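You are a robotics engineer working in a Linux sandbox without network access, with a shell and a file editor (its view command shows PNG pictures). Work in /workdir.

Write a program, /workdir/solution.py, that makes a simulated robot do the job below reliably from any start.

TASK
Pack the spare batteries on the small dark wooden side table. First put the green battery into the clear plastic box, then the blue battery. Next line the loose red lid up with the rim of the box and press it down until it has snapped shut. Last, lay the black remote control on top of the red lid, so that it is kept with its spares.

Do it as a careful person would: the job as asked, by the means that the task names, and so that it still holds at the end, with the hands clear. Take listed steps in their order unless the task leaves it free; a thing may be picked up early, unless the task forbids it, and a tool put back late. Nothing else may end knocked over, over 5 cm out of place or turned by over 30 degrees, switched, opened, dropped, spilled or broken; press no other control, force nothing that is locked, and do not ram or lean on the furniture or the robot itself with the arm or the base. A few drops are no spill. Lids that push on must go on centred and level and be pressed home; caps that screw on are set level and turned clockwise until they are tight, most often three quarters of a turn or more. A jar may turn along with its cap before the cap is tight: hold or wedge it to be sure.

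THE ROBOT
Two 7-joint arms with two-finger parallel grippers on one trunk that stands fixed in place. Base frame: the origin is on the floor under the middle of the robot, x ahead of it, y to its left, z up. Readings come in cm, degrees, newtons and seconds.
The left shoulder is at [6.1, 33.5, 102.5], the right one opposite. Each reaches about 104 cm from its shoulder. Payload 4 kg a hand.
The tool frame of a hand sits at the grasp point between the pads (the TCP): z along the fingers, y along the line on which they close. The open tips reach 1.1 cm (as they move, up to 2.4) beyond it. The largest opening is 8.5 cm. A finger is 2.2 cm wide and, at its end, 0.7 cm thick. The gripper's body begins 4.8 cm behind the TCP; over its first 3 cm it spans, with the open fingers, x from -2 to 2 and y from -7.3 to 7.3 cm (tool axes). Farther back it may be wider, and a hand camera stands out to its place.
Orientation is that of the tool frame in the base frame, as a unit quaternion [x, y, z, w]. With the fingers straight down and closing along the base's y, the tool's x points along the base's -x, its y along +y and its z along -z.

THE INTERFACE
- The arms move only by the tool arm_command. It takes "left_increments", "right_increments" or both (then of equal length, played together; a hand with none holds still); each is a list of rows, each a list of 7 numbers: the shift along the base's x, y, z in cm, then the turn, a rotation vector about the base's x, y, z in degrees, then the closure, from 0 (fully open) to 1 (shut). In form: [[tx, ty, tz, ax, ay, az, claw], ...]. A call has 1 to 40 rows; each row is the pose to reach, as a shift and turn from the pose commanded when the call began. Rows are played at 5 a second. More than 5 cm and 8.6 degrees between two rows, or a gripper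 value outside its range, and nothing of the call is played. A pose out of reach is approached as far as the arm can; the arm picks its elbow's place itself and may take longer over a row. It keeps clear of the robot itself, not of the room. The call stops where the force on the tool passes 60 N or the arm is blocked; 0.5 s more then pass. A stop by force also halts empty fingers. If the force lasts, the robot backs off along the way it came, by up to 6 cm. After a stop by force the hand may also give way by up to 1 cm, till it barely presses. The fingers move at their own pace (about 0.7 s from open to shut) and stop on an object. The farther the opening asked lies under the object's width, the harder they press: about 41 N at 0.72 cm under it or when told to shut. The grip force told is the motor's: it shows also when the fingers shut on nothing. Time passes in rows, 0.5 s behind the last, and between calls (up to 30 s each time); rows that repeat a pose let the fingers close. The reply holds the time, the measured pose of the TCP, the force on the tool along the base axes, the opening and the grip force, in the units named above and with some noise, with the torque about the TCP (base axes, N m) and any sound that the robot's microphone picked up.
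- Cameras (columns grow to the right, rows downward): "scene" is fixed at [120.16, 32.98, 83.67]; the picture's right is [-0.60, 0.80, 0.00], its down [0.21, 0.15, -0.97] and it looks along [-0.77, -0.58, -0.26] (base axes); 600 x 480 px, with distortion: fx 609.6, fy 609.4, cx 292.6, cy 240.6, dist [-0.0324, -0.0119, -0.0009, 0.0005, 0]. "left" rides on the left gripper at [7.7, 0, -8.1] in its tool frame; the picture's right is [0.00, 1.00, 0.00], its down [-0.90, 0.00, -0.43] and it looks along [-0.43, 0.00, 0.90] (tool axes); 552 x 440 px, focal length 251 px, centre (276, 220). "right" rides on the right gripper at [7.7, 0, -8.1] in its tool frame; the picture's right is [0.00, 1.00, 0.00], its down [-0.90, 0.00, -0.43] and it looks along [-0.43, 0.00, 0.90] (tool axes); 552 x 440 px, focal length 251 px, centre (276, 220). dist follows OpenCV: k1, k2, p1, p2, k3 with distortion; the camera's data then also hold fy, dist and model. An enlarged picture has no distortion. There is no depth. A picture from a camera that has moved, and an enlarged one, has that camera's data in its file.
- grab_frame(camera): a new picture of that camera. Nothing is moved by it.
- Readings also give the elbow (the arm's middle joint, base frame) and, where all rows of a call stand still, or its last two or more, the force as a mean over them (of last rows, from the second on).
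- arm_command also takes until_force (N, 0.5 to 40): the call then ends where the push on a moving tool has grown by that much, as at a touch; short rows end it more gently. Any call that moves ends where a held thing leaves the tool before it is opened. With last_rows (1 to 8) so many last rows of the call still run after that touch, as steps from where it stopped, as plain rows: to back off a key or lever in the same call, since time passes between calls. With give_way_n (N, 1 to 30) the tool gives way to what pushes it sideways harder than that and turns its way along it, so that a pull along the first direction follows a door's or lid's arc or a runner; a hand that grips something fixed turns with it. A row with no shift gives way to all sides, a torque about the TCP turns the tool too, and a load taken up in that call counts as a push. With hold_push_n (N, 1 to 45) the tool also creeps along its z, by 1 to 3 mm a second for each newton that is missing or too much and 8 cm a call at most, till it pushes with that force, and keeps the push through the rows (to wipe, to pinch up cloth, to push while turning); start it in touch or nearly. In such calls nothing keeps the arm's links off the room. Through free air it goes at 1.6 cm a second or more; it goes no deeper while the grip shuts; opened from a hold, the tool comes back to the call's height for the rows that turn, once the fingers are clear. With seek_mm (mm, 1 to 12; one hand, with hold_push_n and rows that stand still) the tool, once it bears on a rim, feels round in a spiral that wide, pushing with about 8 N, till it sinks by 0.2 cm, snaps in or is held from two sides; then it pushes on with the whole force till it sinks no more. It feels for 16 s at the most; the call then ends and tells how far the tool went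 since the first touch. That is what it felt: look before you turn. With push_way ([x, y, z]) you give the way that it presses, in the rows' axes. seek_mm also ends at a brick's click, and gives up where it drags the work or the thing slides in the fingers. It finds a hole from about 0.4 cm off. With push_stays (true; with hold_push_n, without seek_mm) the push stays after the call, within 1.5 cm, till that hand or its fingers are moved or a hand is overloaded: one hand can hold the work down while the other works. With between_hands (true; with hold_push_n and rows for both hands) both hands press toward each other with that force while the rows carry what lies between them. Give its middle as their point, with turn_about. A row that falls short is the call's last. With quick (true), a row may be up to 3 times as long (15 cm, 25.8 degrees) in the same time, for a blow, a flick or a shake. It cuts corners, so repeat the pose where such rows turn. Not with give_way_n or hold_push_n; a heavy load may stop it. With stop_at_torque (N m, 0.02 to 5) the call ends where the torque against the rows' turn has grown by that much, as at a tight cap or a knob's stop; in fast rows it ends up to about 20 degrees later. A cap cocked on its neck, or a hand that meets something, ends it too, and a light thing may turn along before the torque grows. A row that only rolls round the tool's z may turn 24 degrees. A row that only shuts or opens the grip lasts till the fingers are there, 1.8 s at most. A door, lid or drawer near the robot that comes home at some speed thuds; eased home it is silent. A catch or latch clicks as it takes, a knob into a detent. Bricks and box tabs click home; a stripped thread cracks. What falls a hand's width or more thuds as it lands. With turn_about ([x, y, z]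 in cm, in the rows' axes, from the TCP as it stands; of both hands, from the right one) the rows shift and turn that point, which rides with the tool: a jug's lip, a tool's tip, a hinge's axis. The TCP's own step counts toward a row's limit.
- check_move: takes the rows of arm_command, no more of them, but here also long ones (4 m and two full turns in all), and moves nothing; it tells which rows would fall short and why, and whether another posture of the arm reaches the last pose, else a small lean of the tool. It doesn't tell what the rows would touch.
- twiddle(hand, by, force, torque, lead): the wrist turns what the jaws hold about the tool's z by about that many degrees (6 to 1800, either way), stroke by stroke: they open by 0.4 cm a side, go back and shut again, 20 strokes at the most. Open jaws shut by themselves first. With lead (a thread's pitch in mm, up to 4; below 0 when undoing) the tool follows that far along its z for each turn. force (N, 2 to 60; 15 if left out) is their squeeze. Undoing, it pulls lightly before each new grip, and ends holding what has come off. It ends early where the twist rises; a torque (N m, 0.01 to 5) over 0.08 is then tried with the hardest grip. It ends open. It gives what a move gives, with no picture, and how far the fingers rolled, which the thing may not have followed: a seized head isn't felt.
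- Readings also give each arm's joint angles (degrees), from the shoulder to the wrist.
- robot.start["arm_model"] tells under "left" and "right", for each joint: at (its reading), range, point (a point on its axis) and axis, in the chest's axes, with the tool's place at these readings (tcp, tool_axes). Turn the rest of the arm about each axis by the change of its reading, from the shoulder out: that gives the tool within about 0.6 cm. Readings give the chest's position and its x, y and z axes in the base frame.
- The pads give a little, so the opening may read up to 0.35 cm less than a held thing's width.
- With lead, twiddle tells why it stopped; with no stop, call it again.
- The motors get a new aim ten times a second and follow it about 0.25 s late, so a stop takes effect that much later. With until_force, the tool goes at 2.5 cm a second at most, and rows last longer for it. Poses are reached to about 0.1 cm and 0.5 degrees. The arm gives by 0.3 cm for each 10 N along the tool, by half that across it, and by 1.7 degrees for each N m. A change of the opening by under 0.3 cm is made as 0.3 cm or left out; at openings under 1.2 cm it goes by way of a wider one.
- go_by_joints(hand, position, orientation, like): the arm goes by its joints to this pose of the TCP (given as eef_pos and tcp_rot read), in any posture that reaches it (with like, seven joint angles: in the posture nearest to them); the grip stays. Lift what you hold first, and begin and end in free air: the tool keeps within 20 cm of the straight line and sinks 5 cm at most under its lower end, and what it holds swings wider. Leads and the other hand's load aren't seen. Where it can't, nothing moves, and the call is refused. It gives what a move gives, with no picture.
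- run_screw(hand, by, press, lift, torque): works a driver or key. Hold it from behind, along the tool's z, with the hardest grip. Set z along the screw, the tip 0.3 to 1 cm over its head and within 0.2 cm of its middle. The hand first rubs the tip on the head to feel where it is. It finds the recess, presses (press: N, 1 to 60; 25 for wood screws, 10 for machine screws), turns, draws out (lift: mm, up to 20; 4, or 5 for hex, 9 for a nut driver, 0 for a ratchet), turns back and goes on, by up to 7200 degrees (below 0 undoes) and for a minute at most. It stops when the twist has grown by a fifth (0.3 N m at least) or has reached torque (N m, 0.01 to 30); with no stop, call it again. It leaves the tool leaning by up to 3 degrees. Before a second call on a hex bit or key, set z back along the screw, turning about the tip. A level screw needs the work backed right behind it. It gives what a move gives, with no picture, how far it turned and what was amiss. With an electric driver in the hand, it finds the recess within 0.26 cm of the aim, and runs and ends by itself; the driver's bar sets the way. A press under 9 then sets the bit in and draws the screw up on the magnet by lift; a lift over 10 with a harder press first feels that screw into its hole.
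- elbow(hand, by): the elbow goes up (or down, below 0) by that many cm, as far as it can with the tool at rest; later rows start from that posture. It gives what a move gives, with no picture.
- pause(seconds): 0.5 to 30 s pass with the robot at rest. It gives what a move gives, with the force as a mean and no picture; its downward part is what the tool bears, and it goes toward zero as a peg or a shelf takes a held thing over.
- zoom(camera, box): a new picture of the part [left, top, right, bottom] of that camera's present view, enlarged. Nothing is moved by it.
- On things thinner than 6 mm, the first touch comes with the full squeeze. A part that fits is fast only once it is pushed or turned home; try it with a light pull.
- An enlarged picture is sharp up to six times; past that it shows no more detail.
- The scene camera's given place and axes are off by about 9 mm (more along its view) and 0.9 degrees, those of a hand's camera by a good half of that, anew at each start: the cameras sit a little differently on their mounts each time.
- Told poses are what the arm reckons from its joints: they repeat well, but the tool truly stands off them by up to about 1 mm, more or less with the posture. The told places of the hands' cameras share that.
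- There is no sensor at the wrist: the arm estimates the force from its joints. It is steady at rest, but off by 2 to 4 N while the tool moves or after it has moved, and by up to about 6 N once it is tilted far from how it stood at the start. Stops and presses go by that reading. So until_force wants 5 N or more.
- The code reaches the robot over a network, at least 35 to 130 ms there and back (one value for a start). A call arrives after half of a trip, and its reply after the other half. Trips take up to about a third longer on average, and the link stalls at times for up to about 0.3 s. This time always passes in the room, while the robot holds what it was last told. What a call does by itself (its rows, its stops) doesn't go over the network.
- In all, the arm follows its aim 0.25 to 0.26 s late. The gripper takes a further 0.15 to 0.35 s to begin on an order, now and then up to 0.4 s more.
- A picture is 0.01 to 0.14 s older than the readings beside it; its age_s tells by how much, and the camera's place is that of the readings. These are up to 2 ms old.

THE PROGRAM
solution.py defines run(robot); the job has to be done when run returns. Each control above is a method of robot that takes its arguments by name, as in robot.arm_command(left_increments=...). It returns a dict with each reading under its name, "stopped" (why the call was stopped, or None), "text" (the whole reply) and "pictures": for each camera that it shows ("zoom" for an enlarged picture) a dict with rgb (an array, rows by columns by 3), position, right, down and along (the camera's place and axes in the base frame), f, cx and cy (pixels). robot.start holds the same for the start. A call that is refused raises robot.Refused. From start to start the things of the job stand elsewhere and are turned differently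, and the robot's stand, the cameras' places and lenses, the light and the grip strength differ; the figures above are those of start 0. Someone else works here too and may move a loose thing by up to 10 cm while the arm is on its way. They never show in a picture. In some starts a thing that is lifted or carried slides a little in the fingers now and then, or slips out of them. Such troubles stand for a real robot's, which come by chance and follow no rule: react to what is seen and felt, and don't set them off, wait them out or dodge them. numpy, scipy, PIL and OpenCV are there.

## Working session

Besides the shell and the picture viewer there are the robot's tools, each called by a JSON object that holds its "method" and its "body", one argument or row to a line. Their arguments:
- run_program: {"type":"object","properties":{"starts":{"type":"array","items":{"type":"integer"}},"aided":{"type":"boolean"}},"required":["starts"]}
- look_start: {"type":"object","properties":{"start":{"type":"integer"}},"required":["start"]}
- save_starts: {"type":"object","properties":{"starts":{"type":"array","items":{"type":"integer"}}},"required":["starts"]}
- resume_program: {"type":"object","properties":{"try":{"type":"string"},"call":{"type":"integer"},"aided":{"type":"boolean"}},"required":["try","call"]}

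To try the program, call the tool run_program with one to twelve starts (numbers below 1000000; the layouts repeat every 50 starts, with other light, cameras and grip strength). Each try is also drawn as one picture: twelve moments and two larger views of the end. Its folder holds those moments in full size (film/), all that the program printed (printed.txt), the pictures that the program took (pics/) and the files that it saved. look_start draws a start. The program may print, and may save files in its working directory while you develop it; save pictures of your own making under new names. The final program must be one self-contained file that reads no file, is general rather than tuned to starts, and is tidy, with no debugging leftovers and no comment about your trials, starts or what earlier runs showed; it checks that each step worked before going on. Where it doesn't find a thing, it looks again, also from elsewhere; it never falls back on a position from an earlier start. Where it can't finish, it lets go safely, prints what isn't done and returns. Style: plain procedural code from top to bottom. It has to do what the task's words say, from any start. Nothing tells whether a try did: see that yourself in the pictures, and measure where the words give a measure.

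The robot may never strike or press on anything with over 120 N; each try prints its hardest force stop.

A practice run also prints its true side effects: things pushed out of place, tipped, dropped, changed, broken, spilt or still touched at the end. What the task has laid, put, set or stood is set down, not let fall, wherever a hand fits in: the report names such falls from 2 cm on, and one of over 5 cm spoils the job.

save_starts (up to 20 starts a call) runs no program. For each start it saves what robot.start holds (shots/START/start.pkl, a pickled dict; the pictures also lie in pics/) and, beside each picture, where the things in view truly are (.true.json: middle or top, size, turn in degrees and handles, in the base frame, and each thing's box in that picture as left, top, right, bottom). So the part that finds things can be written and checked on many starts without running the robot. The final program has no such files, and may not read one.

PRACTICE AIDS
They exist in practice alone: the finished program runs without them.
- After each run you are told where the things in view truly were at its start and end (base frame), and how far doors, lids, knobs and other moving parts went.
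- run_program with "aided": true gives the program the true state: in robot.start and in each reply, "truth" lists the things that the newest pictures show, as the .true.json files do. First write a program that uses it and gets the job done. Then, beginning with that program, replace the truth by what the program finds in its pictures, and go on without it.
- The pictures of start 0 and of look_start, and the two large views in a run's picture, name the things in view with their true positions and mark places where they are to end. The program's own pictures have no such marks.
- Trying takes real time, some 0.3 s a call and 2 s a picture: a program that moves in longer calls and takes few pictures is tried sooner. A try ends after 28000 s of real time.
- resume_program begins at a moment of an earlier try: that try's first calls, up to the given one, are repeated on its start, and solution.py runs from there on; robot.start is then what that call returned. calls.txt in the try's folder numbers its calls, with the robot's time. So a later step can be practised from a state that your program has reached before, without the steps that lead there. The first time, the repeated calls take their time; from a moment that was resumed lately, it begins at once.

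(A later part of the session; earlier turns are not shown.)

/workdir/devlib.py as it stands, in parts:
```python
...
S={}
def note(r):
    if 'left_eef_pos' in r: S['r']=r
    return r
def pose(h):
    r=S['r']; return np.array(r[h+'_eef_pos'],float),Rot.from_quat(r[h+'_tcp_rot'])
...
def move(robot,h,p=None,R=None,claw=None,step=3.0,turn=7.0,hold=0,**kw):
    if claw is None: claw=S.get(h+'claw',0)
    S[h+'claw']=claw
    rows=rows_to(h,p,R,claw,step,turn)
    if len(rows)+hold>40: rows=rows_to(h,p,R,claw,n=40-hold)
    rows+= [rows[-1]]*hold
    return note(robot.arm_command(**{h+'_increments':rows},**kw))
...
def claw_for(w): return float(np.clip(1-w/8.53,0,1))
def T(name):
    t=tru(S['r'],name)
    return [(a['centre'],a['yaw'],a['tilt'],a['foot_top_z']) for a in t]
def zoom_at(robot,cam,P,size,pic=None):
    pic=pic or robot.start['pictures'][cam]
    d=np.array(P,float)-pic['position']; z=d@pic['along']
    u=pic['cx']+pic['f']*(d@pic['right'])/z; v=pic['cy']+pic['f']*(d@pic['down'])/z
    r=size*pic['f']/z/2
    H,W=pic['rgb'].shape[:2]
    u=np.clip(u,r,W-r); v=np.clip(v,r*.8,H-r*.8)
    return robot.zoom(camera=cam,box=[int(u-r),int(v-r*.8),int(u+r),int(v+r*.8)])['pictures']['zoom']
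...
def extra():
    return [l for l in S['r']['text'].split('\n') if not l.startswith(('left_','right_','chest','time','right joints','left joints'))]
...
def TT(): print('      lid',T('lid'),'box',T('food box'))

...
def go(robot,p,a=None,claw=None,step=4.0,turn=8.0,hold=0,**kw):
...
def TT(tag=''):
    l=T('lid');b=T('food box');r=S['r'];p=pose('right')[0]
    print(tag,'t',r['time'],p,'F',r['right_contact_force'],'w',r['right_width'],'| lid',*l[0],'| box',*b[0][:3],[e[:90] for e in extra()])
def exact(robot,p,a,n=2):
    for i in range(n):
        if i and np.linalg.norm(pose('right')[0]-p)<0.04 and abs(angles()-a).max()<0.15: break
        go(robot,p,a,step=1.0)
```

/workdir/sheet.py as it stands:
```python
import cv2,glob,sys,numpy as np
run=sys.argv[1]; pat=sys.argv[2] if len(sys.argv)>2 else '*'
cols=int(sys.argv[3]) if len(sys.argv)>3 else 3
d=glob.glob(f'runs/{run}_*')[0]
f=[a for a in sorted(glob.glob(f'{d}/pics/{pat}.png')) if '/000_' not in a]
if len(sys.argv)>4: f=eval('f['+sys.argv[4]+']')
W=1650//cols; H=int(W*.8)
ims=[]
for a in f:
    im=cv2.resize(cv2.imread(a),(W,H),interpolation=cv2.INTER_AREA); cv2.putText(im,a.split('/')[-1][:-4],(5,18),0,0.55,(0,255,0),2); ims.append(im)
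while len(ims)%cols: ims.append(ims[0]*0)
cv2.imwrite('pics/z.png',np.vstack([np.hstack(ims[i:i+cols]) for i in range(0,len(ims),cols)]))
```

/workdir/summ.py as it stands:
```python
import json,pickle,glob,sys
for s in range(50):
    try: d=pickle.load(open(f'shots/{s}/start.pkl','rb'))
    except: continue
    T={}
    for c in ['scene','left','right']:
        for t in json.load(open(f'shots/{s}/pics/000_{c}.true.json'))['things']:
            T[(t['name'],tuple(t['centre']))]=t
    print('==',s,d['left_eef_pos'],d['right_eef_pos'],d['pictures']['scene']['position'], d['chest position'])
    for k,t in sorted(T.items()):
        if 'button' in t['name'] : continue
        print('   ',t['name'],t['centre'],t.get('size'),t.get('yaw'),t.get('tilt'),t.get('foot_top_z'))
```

View /workdir/start0/pics/000_scene.png

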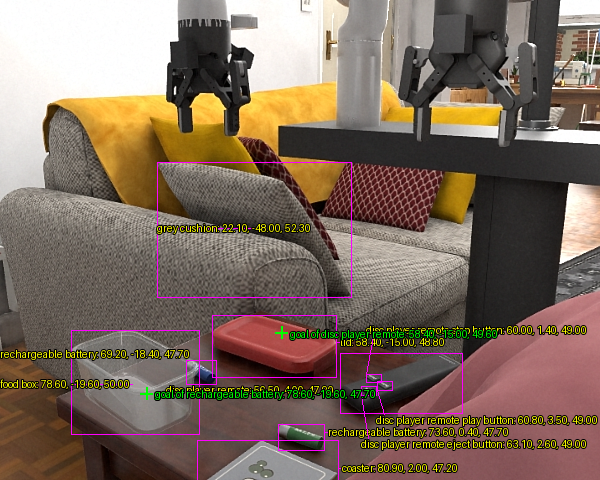

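```bash
cd /workdir; python3 sheet.py 008 '*right*' 3; ls runs; ls runs/008_start0/pics; python3 summ.py | head -80
```

```text
003_start0
004_start0
005_start0
006_start0
007_start15
008_start0
009_start0
009_start15
009_start2
010_start0
010_start20
010_start24
011_start0
011_start20
011_start24
011_start3
012_start15
012_start2
012_start27
012_start4
000_left.json
000_left.png
000_right.json
000_right.png
000_scene.json
000_scene.png
006_zoom.json
006_zoom.png
008_zoom.json
008_zoom.png
011_zoom.json
011_zoom.png
015_zoom.json
015_zoom.png
019_right.json
019_right.png
022_right.json
022_right.png
025_right.json
025_right.png
027_right.json
027_right.png
030_right.json
030_right.png
033_right.json
033_right.png
036_right.json
036_right.png
== 0 [53.73, 8.14, 78.09] [52.76, -31.38, 77.02] [120.16  32.98  83.67] [0.0, 0.0, 102.5]
    coaster [80.9, 2.0, 47.2] [9.5, 9.5, 0.5] -90.0 0 [47.0, 47.5]
    disc player remote [56.5, 4.0, 47.9] [4.8, 17.0, 1.8] -111.0 0 [47.0, 48.8]
    food box [78.6, -19.6, 50.0] [16.2, 9.0, 6.1] 82.0 0 [47.0, 53.1]
    grey cushion [22.1, -48.0, 52.3] None None None None
    lid [58.4, -15.0, 48.8] [17.0, 9.8, 1.7] -90.0 0 [48.0, 49.7]
    rechargeable battery [69.2, -18.4, 47.7] [1.4, 5.0, 1.4] -13.0 0 [47.0, 48.4]
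    rechargeable battery [73.6, 0.4, 47.7] [1.4, 5.0, 1.4] 5.0 0 [47.0, 48.4]
== 1 [53.72, 8.58, 74.83] [59.98, -43.09, 85.16] [ 28.36 -88.65  82.23] [0.01, 0.0, 102.49]
    coaster [72.0, -6.2, 47.2] [9.5, 9.5, 0.5] -90.0 0 [47.0, 47.5]
    disc player remote [53.0, -5.2, 47.9] [4.8, 17.0, 1.8] -90.0 0 [47.0, 48.8]
    food box [69.9, -26.2, 50.0] [16.2, 9.0, 6.1] 37.0 0 [47.0, 53.1]
    lid [49.5, -23.2, 48.8] [17.0, 9.8, 1.7] -90.0 0 [48.0, 49.7]
    rechargeable battery [61.0, -11.2, 47.7] [1.4, 5.0, 1.4] -90.0 0 [47.0, 48.4]
    rechargeable battery [66.2, 0.7, 47.7] [1.4, 5.0, 1.4] 96.0 0 [47.0, 48.4]
== 2 [58.72, 13.3, 74.33] [51.02, -35.11, 75.09] [ 28.49 -81.07  84.49] [-0.01, -0.01, 102.49]
    coaster [72.0, -0.6, 47.2] [9.5, 9.5, 0.5] -90.0 0 [47.0, 47.5]
    disc player remote [53.0, 0.4, 47.9] [4.8, 17.0, 1.8] -90.0 0 [47.0, 48.8]
    food box [66.7, -20.0, 50.0] [16.2, 9.0, 6.1] 104.0 0 [47.0, 53.1]
    grey cushion [17.1, -53.0, 52.3] None None None None
    lid [49.5, -17.6, 48.8] [17.0, 9.8, 1.7] -90.0 0 [48.0, 49.7]
    rechargeable battery [61.0, -5.6, 47.7] [1.4, 5.0, 1.4] -90.0 0 [47.0, 48.4]
    rechargeable battery [64.5, 1.4, 47.7] [1.4, 5.0, 1.4] 0.0 0 [47.0, 48.4]
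== 3 [59.47, 19.98, 85.16] [46.57, -27.91, 83.88] [135.06  25.25  91.81] [-0.0, 0.0, 102.49]
    disc player remote [66.8, 3.0, 47.9] [4.8, 17.0, 1.8] -90.0 0 [47.0, 48.8]
    food box [79.0, -19.8, 50.0] [16.2, 9.0, 6.1] -148.0 0 [47.0, 53.1]
    grey cushion [27.1, -48.0, 52.3] None None None None
    lid [63.3, -15.0, 48.8] [17.0, 9.8, 1.7] -90.0 0 [48.0, 49.7]
    rechargeable battery [72.4, -5.5, 47.7] [1.4, 5.0, 1.4] 55.0 0 [47.0, 48.4]
    rechargeable battery [78.3, 4.0, 47.7] [1.4, 5.0, 1.4] 0.0 0 [47.0, 48.4]
== 4 [52.22, 15.07, 76.52] [49.53, -22.31, 78.73] [120.55  30.24  78.96] [-0.0, -0.01, 102.47]
    coaster [75.2, 2.0, 47.2] [9.5, 9.5, 0.5] -90.0 0 [47.0, 47.5]
    disc player remote [51.3, 5.1, 47.9] [4.8, 17.0, 1.8] -97.0 0 [47.0, 48.8]
    food box [70.4, -15.5, 50.0] [16.2, 9.0, 6.1] -101.0 0 [47.0, 53.1]
    lid [52.7, -15.0, 48.8] [17.0, 9.8, 1.7] -90.0 0 [48.0, 49.7]
    rechargeable battery [56.3, -2.6, 47.7] [1.4, 5.0, 1.4] 60.0 0 [47.0, 48.4]
    rechargeable battery [65.9, 5.8, 47.7] [1.4, 5.0, 1.4] -54.0 0 [47.0, 48.4]
== 5 [52.0, 15.65, 76.13] [52.06, -30.9, 82.47] [ 30.25 -79.4   95.71] [-0.01, -0.01, 102.48]
    disc player remote [56.6, 0.2, 47.9] [4.8, 17.0, 1.8] -5.0 0 [47.0, 48.8]
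    food box [82.0, -21.9, 50.0] [16.2, 9.0, 6.1] 75.0 0 [47.0, 53.1]
    grey cushion [27.1, -48.0, 52.3] None None None None
    lid [59.5, -19.5, 48.3] [17.0, 9.8, 1.7] -90.0 4 [47.0, 49.7]
    rechargeable battery [68.6, -6.6, 47.7] [1.4, 5.0, 1.4] 37.0 0 [47.0, 48.4]
    rechargeable battery [77.8, 5.6, 47.7] [1.4, 5.0, 1.4] 88.0 0 [47.0, 48.4]
== 6 [54.17, 4.74, 80.7] [54.6, -45.48, 76.65] [108.93  26.46  95.32] [0.0, -0.02, 102.47]
    coaster [76.4, -3.0, 47.2] [9.5, 9.5, 0.5] -90.0 0 [47.0, 47.5]
    disc player remote [57.4, -2.0, 47.9] [4.8, 17.0, 1.8] -90.0 0 [47.0, 48.8]
    food box [68.7, -26.3, 50.0] [16.2, 9.0, 6.1] -174.0 0 [47.0, 53.1]
    lid [53.9, -20.0, 48.8] [17.0, 9.8, 1.7] -90.0 0 [48.0, 49.7]
    rechargeable battery [65.4, -8.0, 47.7] [1.4, 5.0, 1.4] -90.0 0 [47.0, 48.4]
    rechargeable battery [68.9, -1.0, 47.7] [1.4, 5.0, 1.4] 0.0 0 [47.0, 48.4]
== 7 [53.46, 9.4, 78.12] [53.9, -39.6, 79.83] [123.83  -0.62  89.8 ] [0.01, 0.01, 102.48]
    coaster [77.0, -2.5, 47.2] [9.5, 9.5, 0.5] -90.0 0 [47.0, 47.5]
    disc player remote [58.6, 4.2, 47.9] [4.8, 17.0, 1.8] 90.0 0 [47.0, 48.8]
    food box [69.0, -19.5, 50.0] [16.2, 9.0, 6.1] -90.0 0 [47.0, 53.1]
    grey cushion [22.1, -48.0, 52.3] None None None None
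    lid [54.5, -19.6, 48.3] [17.0, 9.8, 1.7] -90.0 4 [47.0, 49.7]
    rechargeable battery [58.5, -8.0, 47.7] [1.4, 5.0, 1.4] -77.0 0 [47.0, 48.4]
    rechargeable battery [61.4, -1.6, 47.7] [1.4, 5.0, 1.4] 91.0 0 [47.0, 48.4]
== 8 [61.39, 12.75, 84.75] [45.02, -30.46, 75.44] [24.35 59.86 91.69] [0.0, 0.02, 102.49]
    coaster [72.0, -6.5, 47.2] [9.5, 9.5, 0.5] -90.0 0 [47.0, 47.5]
    disc player remote [52.8, -1.5, 47.9] [4.8, 17.0, 1.8] 99.0 0 [47.0, 48.8]
    food box [69.5, -25.5, 50.0] [16.2, 9.0, 6.1] -108.0 0 [47.0, 53.1]
    grey cushion [17.1, -53.0, 52.3] None None None None
    lid [49.5, -23.5, 48.8] [17.0, 9.8, 1.7] -90.0 0 [48.0, 49.7]
    rechargeable battery [61.0, -11.5, 47.7] [1.4, 5.0, 1.4] -90.0 0 [47.0, 48.4]
    rechargeable battery [64.5, -4.5, 47.7] [1.4, 5.0, 1.4] 0.0 0 [47.0, 48.4]
== 9 [60.65, 10.24, 84.73] [60.4, -43.08, 77.24] [105.03  35.93  95.26] [-0.0, 0.02, 102.48]
    coaster [77.0, -1.7, 47.2] [9.5, 9.5, 0.5] -90.0 0 [47.0, 47.5]
    disc player remote [53.7, 0.1, 47.9] [4.8, 17.0, 1.8] -136.0 0 [47.0, 48.8]
    food box [72.2, -22.7, 50.0] [16.2, 9.0, 6.1] -15.0 0 [47.0, 53.1]
    lid [54.5, -18.7, 48.8] [17.0, 9.8, 1.7] -90.0 0 [48.0, 49.7]
    rechargeable battery [65.6, -7.9, 47.7] [1.4, 5.0, 1.4] -78.0 0 [47.0, 48.4]
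    rechargeable battery [67.9, 5.4, 47.7] [1.4, 5.0, 1.4] -79.0 0 [47.0, 48.4]
== 10 [53.78, 7.92, 75.58] [57.54, -46.07, 80.6] [129.1   -1.06  86.4 ] [0.0, -0.02, 102.48]
    coaster [77.0, -8.1, 47.2] [9.5, 9.5, 0.5] -90.0 0 [47.0, 47.5]
    disc player remote [55.9, -1.7, 47.9] [4.8, 17.0, 1.8] 38.0 0 [47.0, 48.8]
    food box [71.0, -27.0, 50.0] [16.2, 9.0, 6.1] -164.0 0 [47.0, 53.1]
    lid [54.5, -25.1, 48.3] [17.0, 9.8, 1.7] -90.0 4 [46.9, 49.7]
    rechargeable battery [64.0, -13.3, 47.7] [1.4, 5.0, 1.4] -87.0 0 [47.0, 48.4]Traceback (most recent call last):
  File "/workdir/summ.py", line 12, in <module>
    print('   ',t['name'],t['centre'],t.get('size'),t.get('yaw'),t.get('tilt'),t.get('foot_top_z'))
    ~~~~~^^^^^^^^^^^^^^^^^^^^^^^^^^^^^^^^^^^^^^^^^^^^^^^^^^^^^^^^^^^^^^^^^^^^^^^^^^^^^^^^^^^^^^^^^^
BrokenPipeError: [Errno 32] Broken pipe
```

View /workdir/pics/z.png

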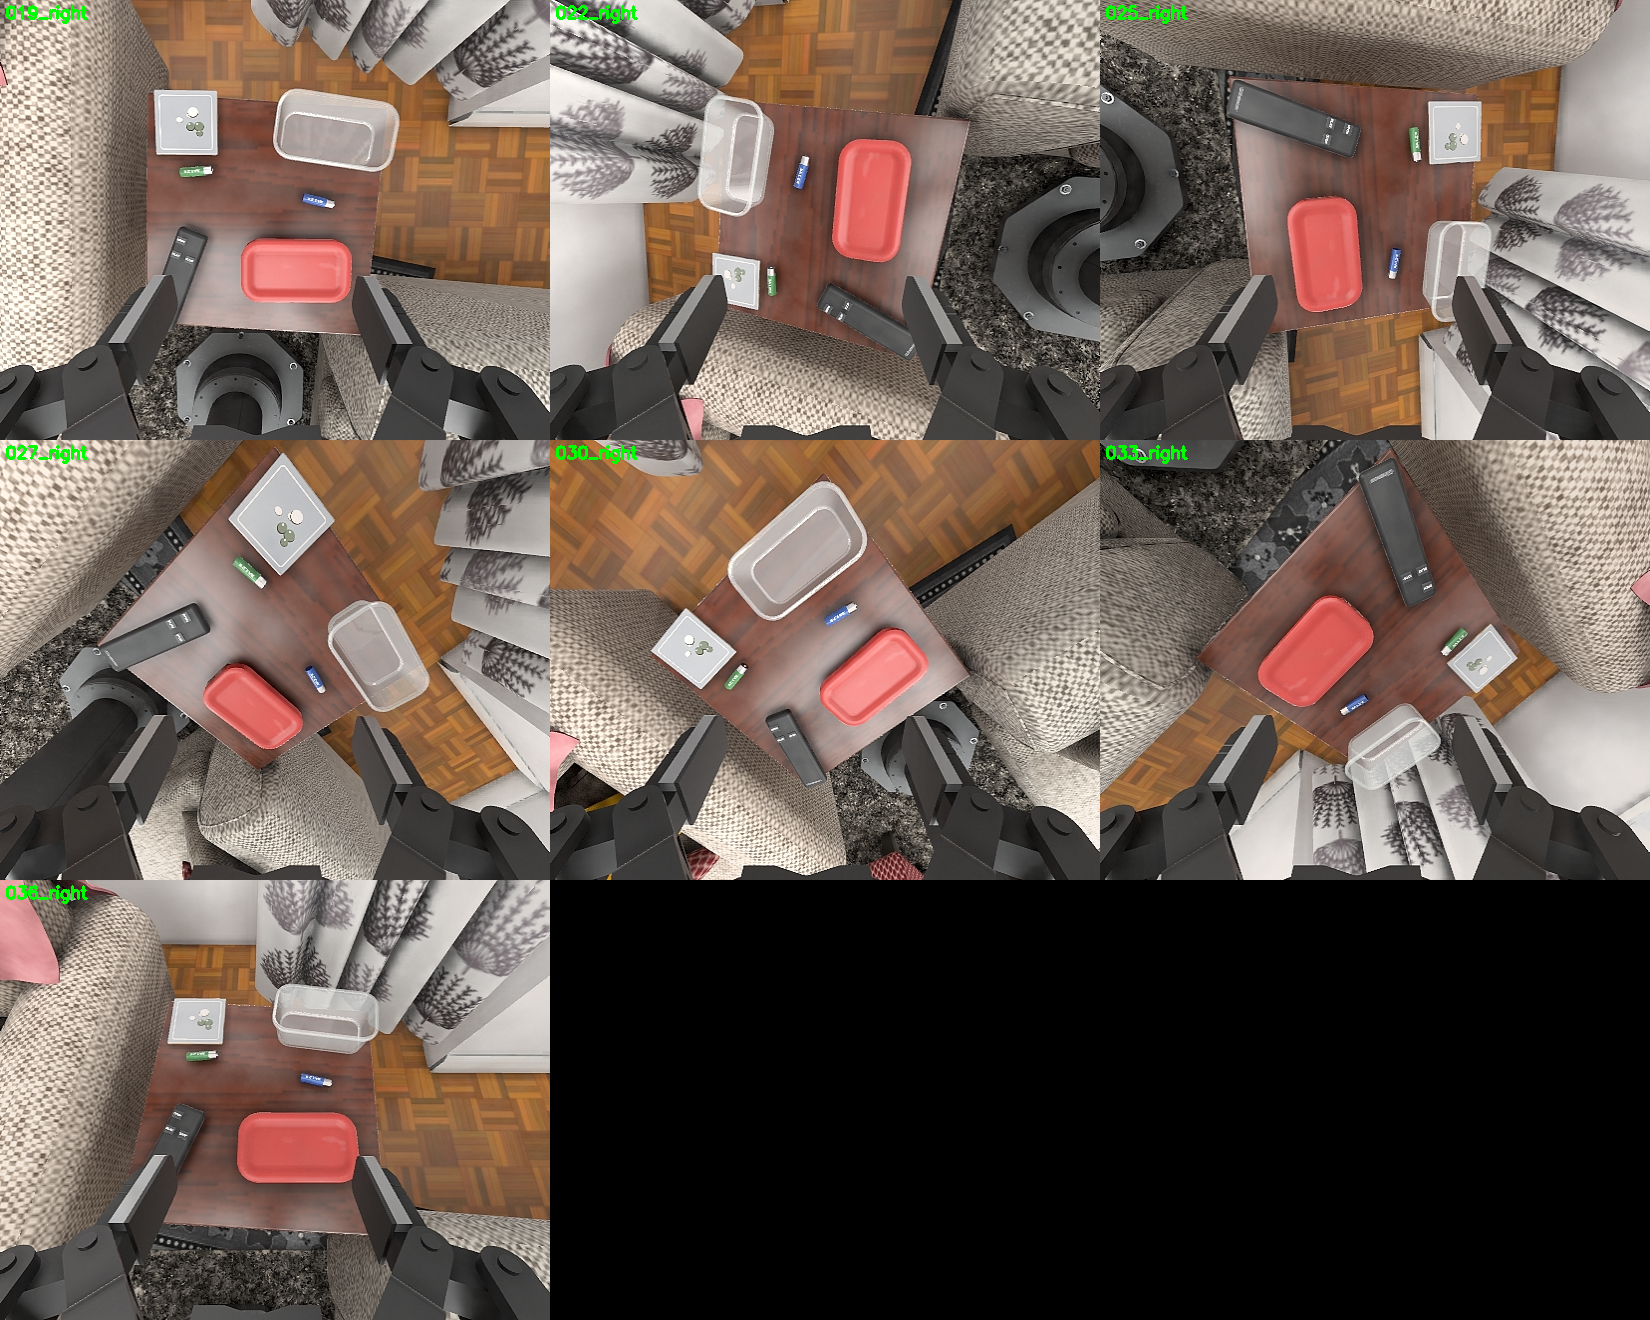

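```bash
cd /workdir; for s in 15 27 4; do echo == $s; cut -c1-260 runs/012_start$s/res.txt | tail -n 14; done; cat runs/012_start27/calls.txt | tail -n 22 | cut -c1-150
```

```text
== 15
clear [ 0.02 -4.25] [-0.  -4.3] [0.02 0.05]
clear [0.04 0.  ] [-0.04 -0.06] [0.08 0.06]
after t 45.5 [ 67.69 -17.22  56.27] F [-0.3, 1.5, -0.5] w 1.19 | lid [72.0, -17.6, 53.4] -95.0 0 [52.5, 54.3] | box [72.0, -17.6, 50.0] 85.0 0 []
open t 46.8 [ 67.66 -17.2   56.25] F [0.5, 1.6, -0.9] w 1.91 | lid [72.0, -17.6, 53.1] -95.0 0 [52.2, 53.9] | box [72.0, -17.6, 50.0] 85.0 0 []
touch t 51.2 [ 71.96 -17.6   55.91] F [0.5, 1.0, 1.0] w 0.0 | lid [72.0, -17.6, 53.1] -95.0 0 [52.2, 53.9] | box [72.0, -17.6, 50.0] 85.0 0 ['stopped in row 10 (right hand): the force on the tool changed by as much as was asked; the']
press t 52.4 [ 72.01 -17.59  55.9 ] F [-0.3, 0.7, 4.1] w 0.0 | lid [72.0, -17.6, 53.1] -95.0 0 [52.2, 53.9] | box [72.0, -17.6, 50.0] 85.0 0 []
press t 53.6 [ 72.14 -17.57  55.87] F [-0.6, 0.8, 7.1] w 0.0 | lid [72.2, -17.6, 53.0] -95.0 0 [52.2, 53.9] | box [72.1, -17.6, 50.0] 85.0 0 []
press t 54.7 [ 72.15 -17.57  55.85] F [-1.9, -0.1, 10.4] w 0.0 | lid [72.2, -17.6, 53.0] -95.0 0 [52.2, 53.9] | box [72.1, -17.6, 50.0] 85.0 0 []
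press t 55.9 [ 72.16 -17.57  55.84] F [-4.9, -0.8, 15.5] w 0.0 | lid [72.2, -17.6, 53.0] -95.0 0 [52.2, 53.9] | box [72.1, -17.6, 50.0] 85.0 0 []
press t 57.1 [ 72.25 -17.56  55.83] F [-6.0, -1.0, 18.3] w 0.0 | lid [72.3, -17.5, 53.0] -95.0 0 [52.2, 53.9] | box [72.2, -17.5, 50.0] 85.0 0 []
press t 58.2 [ 72.34 -17.54  55.72] F [-6.2, -0.5, 19.9] w 0.0 | lid [72.4, -17.5, 52.9] -95.0 0 [52.1, 53.8] | box [72.4, -17.5, 50.0] 85.0 0 ['heard: snap']
press t 59.4 [ 72.49 -17.52  55.74] F [-5.1, -0.8, 22.1] w 0.0 | lid [72.5, -17.5, 52.9] -95.0 0 [52.1, 53.8] | box [72.5, -17.5, 50.0] 85.0 0 []
touch t 61.6 [ 71.78 -17.61  55.78] F [-0.4, 0.4, 0.9] w 0.0 | lid [71.8, -17.6, 52.9] -95.0 0 [52.1, 53.8] | box [71.8, -17.6, 50.0] 85.0 0 ['stopped in row 4 (right hand): the force on the tool changed by as much as was asked; the ']
 t 62.7 [ 72.   -17.64  59.9 ] F [1.2, 1.5, 0.3] w 0.0 | lid [71.8, -17.6, 52.9] -95.0 0 [52.1, 53.8] | box [71.8, -17.6, 50.0] 85.0 0 []
== 27
clear [ 0.   -4.26] [-0.   -4.28] [0.   0.02]
clear [0.04 0.03] [-0.02 -0.03] [0.06 0.06]
after t 43.7 [ 64.71 -19.11  56.26] F [0.4, 1.0, -0.2] w 1.19 | lid [69.0, -19.1, 53.3] -90.0 1 [52.2, 54.3] | box [69.0, -19.1, 50.0] -90.0 0 []
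open t 45.0 [ 64.7  -19.11  56.26] F [-0.2, 1.1, -0.8] w 1.91 | lid [69.0, -19.2, 53.1] -90.0 0 [52.2, 53.9] | box [69.0, -19.1, 50.0] -90.0 0 []
touch t 50.3 [ 69.1  -19.06  55.89] F [-1.0, 0.5, 1.0] w 0.0 | lid [69.0, -19.1, 53.1] -90.0 0 [52.2, 53.9] | box [69.0, -19.1, 50.0] -90.0 0 ['stopped in row 12 (right hand): the force on the tool changed by as much as was asked; the']
press t 51.4 [ 69.09 -19.04  55.88] F [-2.5, 0.5, 4.5] w 0.0 | lid [69.0, -19.1, 53.1] -90.0 0 [52.2, 53.9] | box [69.0, -19.1, 50.0] -90.0 0 []
press t 52.6 [ 69.11 -19.04  55.87] F [-4.0, 0.3, 7.8] w 0.0 | lid [69.0, -19.1, 53.1] -90.0 0 [52.2, 53.9] | box [69.0, -19.1, 50.0] -90.0 0 []
press t 53.7 [ 69.12 -19.04  55.86] F [-5.6, -0.4, 11.3] w 0.0 | lid [69.0, -19.1, 53.0] -90.0 0 [52.2, 53.9] | box [69.0, -19.1, 50.0] -90.0 0 []
press t 54.9 [ 69.14 -19.03  55.84] F [-7.9, -0.8, 16.4] w 0.0 | lid [69.1, -19.1, 53.0] -90.0 0 [52.2, 53.9] | box [69.0, -19.1, 50.0] -90.0 0 []
press t 56.0 [ 69.34 -18.97  55.83] F [-6.5, -1.2, 18.0] w 0.0 | lid [69.3, -19.1, 53.0] -90.0 0 [52.2, 53.9] | box [69.2, -19.1, 50.0] -90.0 0 []
press t 57.2 [ 69.35 -18.97  55.82] F [-8.0, -0.9, 21.5] w 0.0 | lid [69.3, -19.1, 53.0] -90.0 0 [52.2, 53.9] | box [69.2, -19.1, 50.0] -90.0 0 []
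press t 58.3 [ 69.37 -18.97  55.81] F [-10.5, -1.6, 26.5] w 0.0 | lid [69.3, -19.1, 53.0] -90.0 0 [52.2, 53.9] | box [69.2, -19.1, 50.0] -90.0 0 []
touch t 60.5 [ 69.02 -19.09  55.88] F [-1.0, 0.1, 1.9] w 0.0 | lid [69.0, -19.1, 53.1] -90.0 0 [52.2, 53.9] | box [69.0, -19.1, 50.0] -90.0 0 ['heard: snap', 'stopped in row 4 (right hand): the force on the tool changed by as much as was asked; the ']
 t 61.7 [ 69.03 -19.13  60.02] F [-0.5, 1.5, -0.2] w 0.0 | lid [69.0, -19.1, 53.1] -90.0 0 [52.2, 53.9] | box [69.0, -19.1, 50.0] -90.0 0 []
== 4
clear [ 0.04 -4.28] [-0.08 -4.35] [0.12 0.07]
clear [0.06 0.01] [-0.04 -0.08] [0.1  0.09]
after t 38.4 [ 66.2  -14.75  56.31] F [-0.3, -0.3, -1.2] w 1.19 | lid [70.4, -15.5, 53.5] -101.0 1 [52.5, 54.5] | box [70.4, -15.6, 50.0] -101.0 0 []
open t 39.6 [ 66.2  -14.76  56.32] F [0.8, -0.3, 0.1] w 1.92 | lid [70.4, -15.5, 53.1] -101.0 0 [52.2, 53.9] | box [70.4, -15.5, 50.0] -101.0 0 []
touch t 44.4 [ 69.84 -15.47  55.91] F [-0.8, -0.1, 1.6] w 0.0 | lid [70.5, -15.5, 53.1] -101.0 0 [52.2, 53.9] | box [70.4, -15.5, 50.0] -101.0 0 ['stopped in row 10 (right hand): the force on the tool changed by as much as was asked; the']
press t 45.5 [ 69.84 -15.47  55.87] F [-1.2, -0.3, 4.7] w 0.0 | lid [70.5, -15.5, 53.1] -101.0 0 [52.2, 53.9] | box [70.4, -15.5, 50.0] -101.0 0 []
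press t 46.7 [ 69.96 -15.44  55.86] F [-1.5, 0.0, 5.9] w 0.0 | lid [70.6, -15.5, 53.1] -101.0 0 [52.2, 53.9] | box [70.5, -15.5, 50.0] -101.0 0 []
press t 47.9 [ 69.98 -15.43  55.84] F [-4.5, -1.0, 9.8] w 0.0 | lid [70.6, -15.5, 53.0] -101.0 0 [52.2, 53.9] | box [70.5, -15.5, 50.0] -101.0 0 []
press t 49.0 [ 69.98 -15.43  55.83] F [-4.9, -0.9, 12.6] w 0.0 | lid [70.6, -15.5, 53.0] -101.0 0 [52.2, 53.9] | box [70.5, -15.5, 50.0] -101.0 0 []
press t 50.2 [ 70.15 -15.36  55.81] F [-5.9, -0.3, 16.4] w 0.0 | lid [70.8, -15.4, 53.0] -101.0 0 [52.2, 53.9] | box [70.7, -15.4, 50.0] -101.0 0 []
press t 51.4 [ 70.16 -15.36  55.8 ] F [-7.0, -1.2, 19.3] w 0.0 | lid [70.8, -15.4, 53.0] -101.0 0 [52.2, 53.9] | box [70.8, -15.4, 50.0] -101.0 0 []
press t 52.5 [ 70.17 -15.36  55.79] F [-8.8, -1.6, 22.7] w 0.0 | lid [70.8, -15.4, 53.0] -101.0 0 [52.2, 53.9] | box [70.8, -15.4, 50.0] -101.0 0 []
touch t 54.7 [ 69.76 -15.43  55.88] F [-0.8, -0.1, 2.2] w 0.0 | lid [70.4, -15.4, 53.1] -101.0 0 [52.2, 53.9] | box [70.4, -15.5, 50.0] -101.0 0 ['stopped in row 4 (right hand): the force on the tool changed by as much as was asked; the ']
 t 55.7 [ 69.73 -15.55  59.89] F [0.2, 0.3, -2.2] w 0.0 | lid [70.4, -15.5, 53.1] -101.0 0 [52.2, 53.9] | box [70.4, -15.5, 50.0] -101.0 0 ['heard: snap']
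32 38.8 s arm_command
33 40.0 s arm_command
34 40.7 s arm_command
35 41.5 s arm_command
36 42.2 s arm_command
37 43.0 s arm_command
38 43.7 s arm_command
39 45.0 s arm_command
40 45.9 s arm_command
41 47.4 s arm_command
42 50.3 s arm_command
43 51.4 s arm_command
44 52.6 s arm_command
45 53.7 s arm_command
46 54.9 s arm_command
47 56.0 s arm_command
48 57.2 s arm_command
49 58.3 s arm_command
50 59.1 s arm_command
51 60.5 s arm_command
52 61.7 s arm_command
53 61.7 s zoom
```

```bash
cd /workdir; cat > exp.py <<'EOF'
import sys
def run(robot):
    sys.stdout=open('res.txt','w')
    note(robot.start); h='right'
    L=np.array(T('lid')[0][0])*[1,1,0]; c=np.array(T('food box')[0][0])*[1,1,0]; by=T('food box')[0][1]; tilt=T('lid')[0][2]; lz=T('lid')[0][0][2]
    print([t for t in S['r']['truth'] if t['name']=='lid'])
    move(robot,'left',[38,30,93],step=5)
    d=(by%180)-90; a=[270,0,0]
    g=L+[-4.05,0,51.78]
    go(robot,g+[0,0,15],a,claw_for(2.4)); 
    if tilt>2:
        go(robot,g+[0,0,1],a); go(robot,g+[0,0,-1.5],a,step=0.15,until_force=5); TT('touch'); g=pose(h)[0]+[0,0,0.1]; a=[270,0,0]
    go(robot,g+[0,0,1],a); exact(robot,g,a)
    go(robot,g,a,claw=claw_for(0.9)); TT('shut')
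    go(robot,g+[0,0,7.5],a,step=2); TT('up')
    Rz=Rot.from_euler('z',d,degrees=True); a2=np.array([a[0]+d,0,0])
    p=c+Rz.apply([-4.3,0,0])+[0,0,57.2]
    go(robot,p+[0,0,2],a2,step=2); exact(robot,p,a2,3); 
    e=c-np.array(T('lid')[0][0])*[1,1,0]; p=p+e; exact(robot,p,a2,3);TT('over')
    go(robot,p+[0,0,-0.9],a2,step=0.15,until_force=5); TT('down')
    if S['r']['stopped']:
        r=note(robot.arm_command(right_increments=[[0,0,0,0,0,0,claw_for(0.9)]]*2,hold_push_n=8,seek_mm=5)); TT('seek'); print(extra())
    c=np.array(T('food box')[0][0])*[1,1,0]
    p=pose(h)[0]
    go(robot,p,a2,claw=claw_for(1.9)); TT('open')
    go(robot,p+[0,0,2])
    a3=[a2[0],0,0]
    go(robot,c+[0,0,57],a3,claw=1)
    for F in (20,30,38,45):
        go(robot,c+[0,0,55],step=0.15,until_force=6); TT('touch'); q=pose(h)[0]
        note(robot.arm_command(right_increments=[[0,0,0,0,0,0,1]]*10,hold_push_n=F)); TT('press %d'%F)
        note(robot.arm_command(right_increments=[[0,0,0.5,0,0,0,1],[0,0,1,0,0,0,1],[0,0,1.5,0,0,0,1]])); TT('back')
        go(robot,c+[0,0,57]);TT('back')
    go(robot,c+[0,0,55],step=0.15,until_force=6); TT('touch')
    go(robot,c+[0,0,60]); TT()
    zoom_at(robot,'scene',c+[0,0,53],24)
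    sys.stdout.flush()
EOF
cat devlib.py exp.py > solution.py
```

```text
(no output)
```

{"method": "run_program", "body": {
  "starts": [27,4,7,17],
  "aided": true
}}

```text
start 27: the program crashed; ended at 25 s after 15 calls; force stops 0; side effects: none; picture: runs/013_start27/film.png
truly, at the start (base frame, cm): rechargeable battery middle [72.8, 6.4, 47.7], turned 169.0 degrees; food box middle [69.0, -19.2, 50.0], turned -90.0 degrees; rechargeable battery middle [62.6, -4.2, 47.7], turned 9.0 degrees; disc player remote middle [53.8, 0.1, 47.9], turned 162.0 degrees; lid middle [54.5, -19.2, 48.8], turned -90.0 degrees; disc player remote stop button middle [51.5, -3.6, 49.0], slid to -0.0 (shut 0.0, open 0.2); disc player remote play button middle [53.6, -4.2, 49.0], slid to -0.0 (shut 0.0, open 0.2); disc player remote eject button middle [52.9, -6.5, 49.0], slid to -0.0 (shut 0.0, open 0.2); grey cushion middle [22.1, -48.0, 52.3]; coaster middle [77.0, -2.2, 47.2], turned -90.0 degrees
truly, at the end (base frame, cm): 
truly, parts that move: disc player remote stop button slides from 0 (shut) to 2 (open) mm: -0 at the start, -0 to -0 on the way, -0 at the end; disc player remote play button slides from 0 (shut) to 2 (open) mm: -0 at the start, -0 to -0 on the way, -0 at the end; disc player remote eject button slides from 0 (shut) to 2 (open) mm: -0 at the start, -0 to -0 on the way, -0 at the end
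Traceback (most recent call last):
  File "solution.py", line 108, in run
    e=c-np.array(T('lid')[0][0])*[1,1,0]; p=p+e; exact(robot,p,a2,3);TT('over')
                                                                     ~~^^^^^^^^
  File "solution.py", line 85, in TT
    print(tag,'t',r['time'],p,'F',r['right_contact_force'],'w',r['right_width'],'| lid',*l[0],'| box',*b[0][:3],[e[:90] for e in extra()])
                                                                                         ~^^^
IndexError: list index out of range

start 4: the program ran to its end; ended at 55 s after 37 calls; force stops 0; side effects: none; picture: runs/013_start4/film.png
truly, at the start (base frame, cm): rechargeable battery middle [65.9, 5.8, 47.7], turned -54.0 degrees; food box middle [70.4, -15.5, 50.0], turned -101.0 degrees; rechargeable battery middle [56.3, -2.6, 47.7], turned 60.0 degrees; disc player remote middle [51.3, 5.1, 47.9], turned -97.0 degrees; lid middle [52.7, -15.0, 48.8], turned -90.0 degrees; disc player remote play button middle [55.6, 5.7, 49.0], slid to -0.0 (shut 0.0, open 0.2); disc player remote eject button middle [58.0, 5.4, 49.0], slid to -0.0 (shut 0.0, open 0.2); disc player remote stop button middle [55.3, 3.5, 49.0], slid to -0.0 (shut 0.0, open 0.2); coaster middle [75.2, 2.0, 47.2], turned -90.0 degrees
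truly, at the end (base frame, cm): rechargeable battery middle [65.9, 5.8, 47.7], turned -54.0 degrees; food box middle [70.0, -15.7, 50.0], turned -101.0 degrees; rechargeable battery middle [56.3, -2.6, 47.7], turned 60.0 degrees; disc player remote middle [51.3, 5.1, 47.9], turned -97.0 degrees; lid middle [70.0, -15.7, 52.9], turned -101.0 degrees; coaster middle [75.2, 2.0, 47.2], turned -90.0 degrees; disc player remote stop button middle [55.3, 3.5, 49.0], slid to -0.0 (shut 0.0, open 0.2); disc player remote eject button middle [58.0, 5.4, 49.0], slid to -0.0 (shut 0.0, open 0.2); disc player remote play button middle [55.6, 5.7, 49.0], slid to -0.0 (shut 0.0, open 0.2)
truly, parts that move: disc player remote play button slides from 0 (shut) to 2 (open) mm: -0 at the start, -0 to -0 on the way, -0 at the end; disc player remote eject button slides from 0 (shut) to 2 (open) mm: -0 at the start, -0 to -0 on the way, -0 at the end; disc player remote stop button slides from 0 (shut) to 2 (open) mm: -0 at the start, -0 to -0 on the way, -0 at the end

start 7: the program ran to its end; ended at 75 s after 40 calls; force stops 0; side effects: none; picture: runs/013_start7/film.png
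truly, at the start (base frame, cm): rechargeable battery middle [61.4, -1.6, 47.7], turned 91.0 degrees; food box middle [69.0, -19.5, 50.0], turned -90.0 degrees; rechargeable battery middle [58.5, -8.0, 47.7], turned -77.0 degrees; disc player remote middle [58.6, 4.2, 47.9], turned 90.0 degrees; lid middle [54.5, -19.6, 48.3], turned -90.0 degrees; disc player remote stop button middle [54.4, 5.3, 49.0], slid to -0.0 (shut 0.0, open 0.2); disc player remote play button middle [54.4, 3.1, 49.0], slid to -0.0 (shut 0.0, open 0.2); disc player remote eject button middle [52.0, 3.1, 49.0], slid to -0.0 (shut 0.0, open 0.2); coaster middle [77.0, -2.5, 47.2], turned -90.0 degrees; grey cushion middle [22.1, -48.0, 52.3]
truly, at the end (base frame, cm): rechargeable battery middle [61.4, -1.6, 47.7], turned 91.0 degrees; food box middle [68.9, -19.4, 50.0], turned -90.0 degrees; rechargeable battery middle [58.5, -8.0, 47.7], turned -77.0 degrees; disc player remote middle [58.6, 4.2, 47.9], turned 90.0 degrees; lid middle [54.9, -19.8, 48.3], turned -90.0 degrees; coaster middle [77.0, -2.5, 47.2], turned -90.0 degrees; disc player remote play button middle [54.4, 3.1, 49.0], slid to -0.0 (shut 0.0, open 0.2); disc player remote eject button middle [52.0, 3.1, 49.0], slid to -0.0 (shut 0.0, open 0.2); disc player remote stop button middle [54.4, 5.3, 49.0], slid to -0.0 (shut 0.0, open 0.2)
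truly, parts that move: disc player remote stop button slides from 0 (shut) to 2 (open) mm: -0 at the start, -0 to -0 on the way, -0 at the end; disc player remote play button slides from 0 (shut) to 2 (open) mm: -0 at the start, -0 to -0 on the way, -0 at the end; disc player remote eject button slides from 0 (shut) to 2 (open) mm: -0 at the start, -0 to -0 on the way, -0 at the end

start 17: the program ran to its end; ended at 72 s after 40 calls; force stops 0; side effects: none; picture: runs/013_start17/film.png
truly, at the start (base frame, cm): rechargeable battery middle [68.5, 4.8, 47.7], turned 37.0 degrees; food box middle [74.8, -22.9, 50.0], turned 3.0 degrees; rechargeable battery middle [66.4, -13.0, 47.7], turned 148.0 degrees; disc player remote middle [56.3, -2.1, 47.9], turned -57.0 degrees; lid middle [54.5, -20.5, 48.3], turned -90.0 degrees; disc player remote eject button middle [61.3, 2.4, 49.0], slid to -0.0 (shut 0.0, open 0.2); disc player remote play button middle [59.2, 1.1, 49.0], slid to -0.0 (shut 0.0, open 0.2); disc player remote stop button middle [60.4, -0.8, 49.0], slid to -0.0 (shut 0.0, open 0.2)
truly, at the end (base frame, cm): rechargeable battery middle [68.5, 4.8, 47.7], turned 37.0 degrees; food box middle [75.2, -22.8, 50.0], turned 3.0 degrees; rechargeable battery middle [66.4, -13.0, 47.7], turned 148.0 degrees; disc player remote middle [56.3, -2.1, 47.9], turned -57.0 degrees; lid middle [54.5, -20.4, 48.3], turned -90.0 degrees; coaster middle [77.0, -3.4, 47.2], turned -90.0 degrees; disc player remote stop button middle [60.4, -0.8, 49.0], slid to -0.0 (shut 0.0, open 0.2); disc player remote play button middle [59.2, 1.1, 49.0], slid to -0.0 (shut 0.0, open 0.2); disc player remote eject button middle [61.3,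 2.4, 49.0], slid to -0.0 (shut 0.0, open 0.2)
truly, parts that move: disc player remote eject button slides from 0 (shut) to 2 (open) mm: -0 at the start, -0 to -0 on the way, -0 at the end; disc player remote play button slides from 0 (shut) to 2 (open) mm: -0 at the start, -0 to -0 on the way, -0 at the end; disc player remote stop button slides from 0 (shut) to 2 (open) mm: -0 at the start, -0 to -0 on the way, -0 at the end
```

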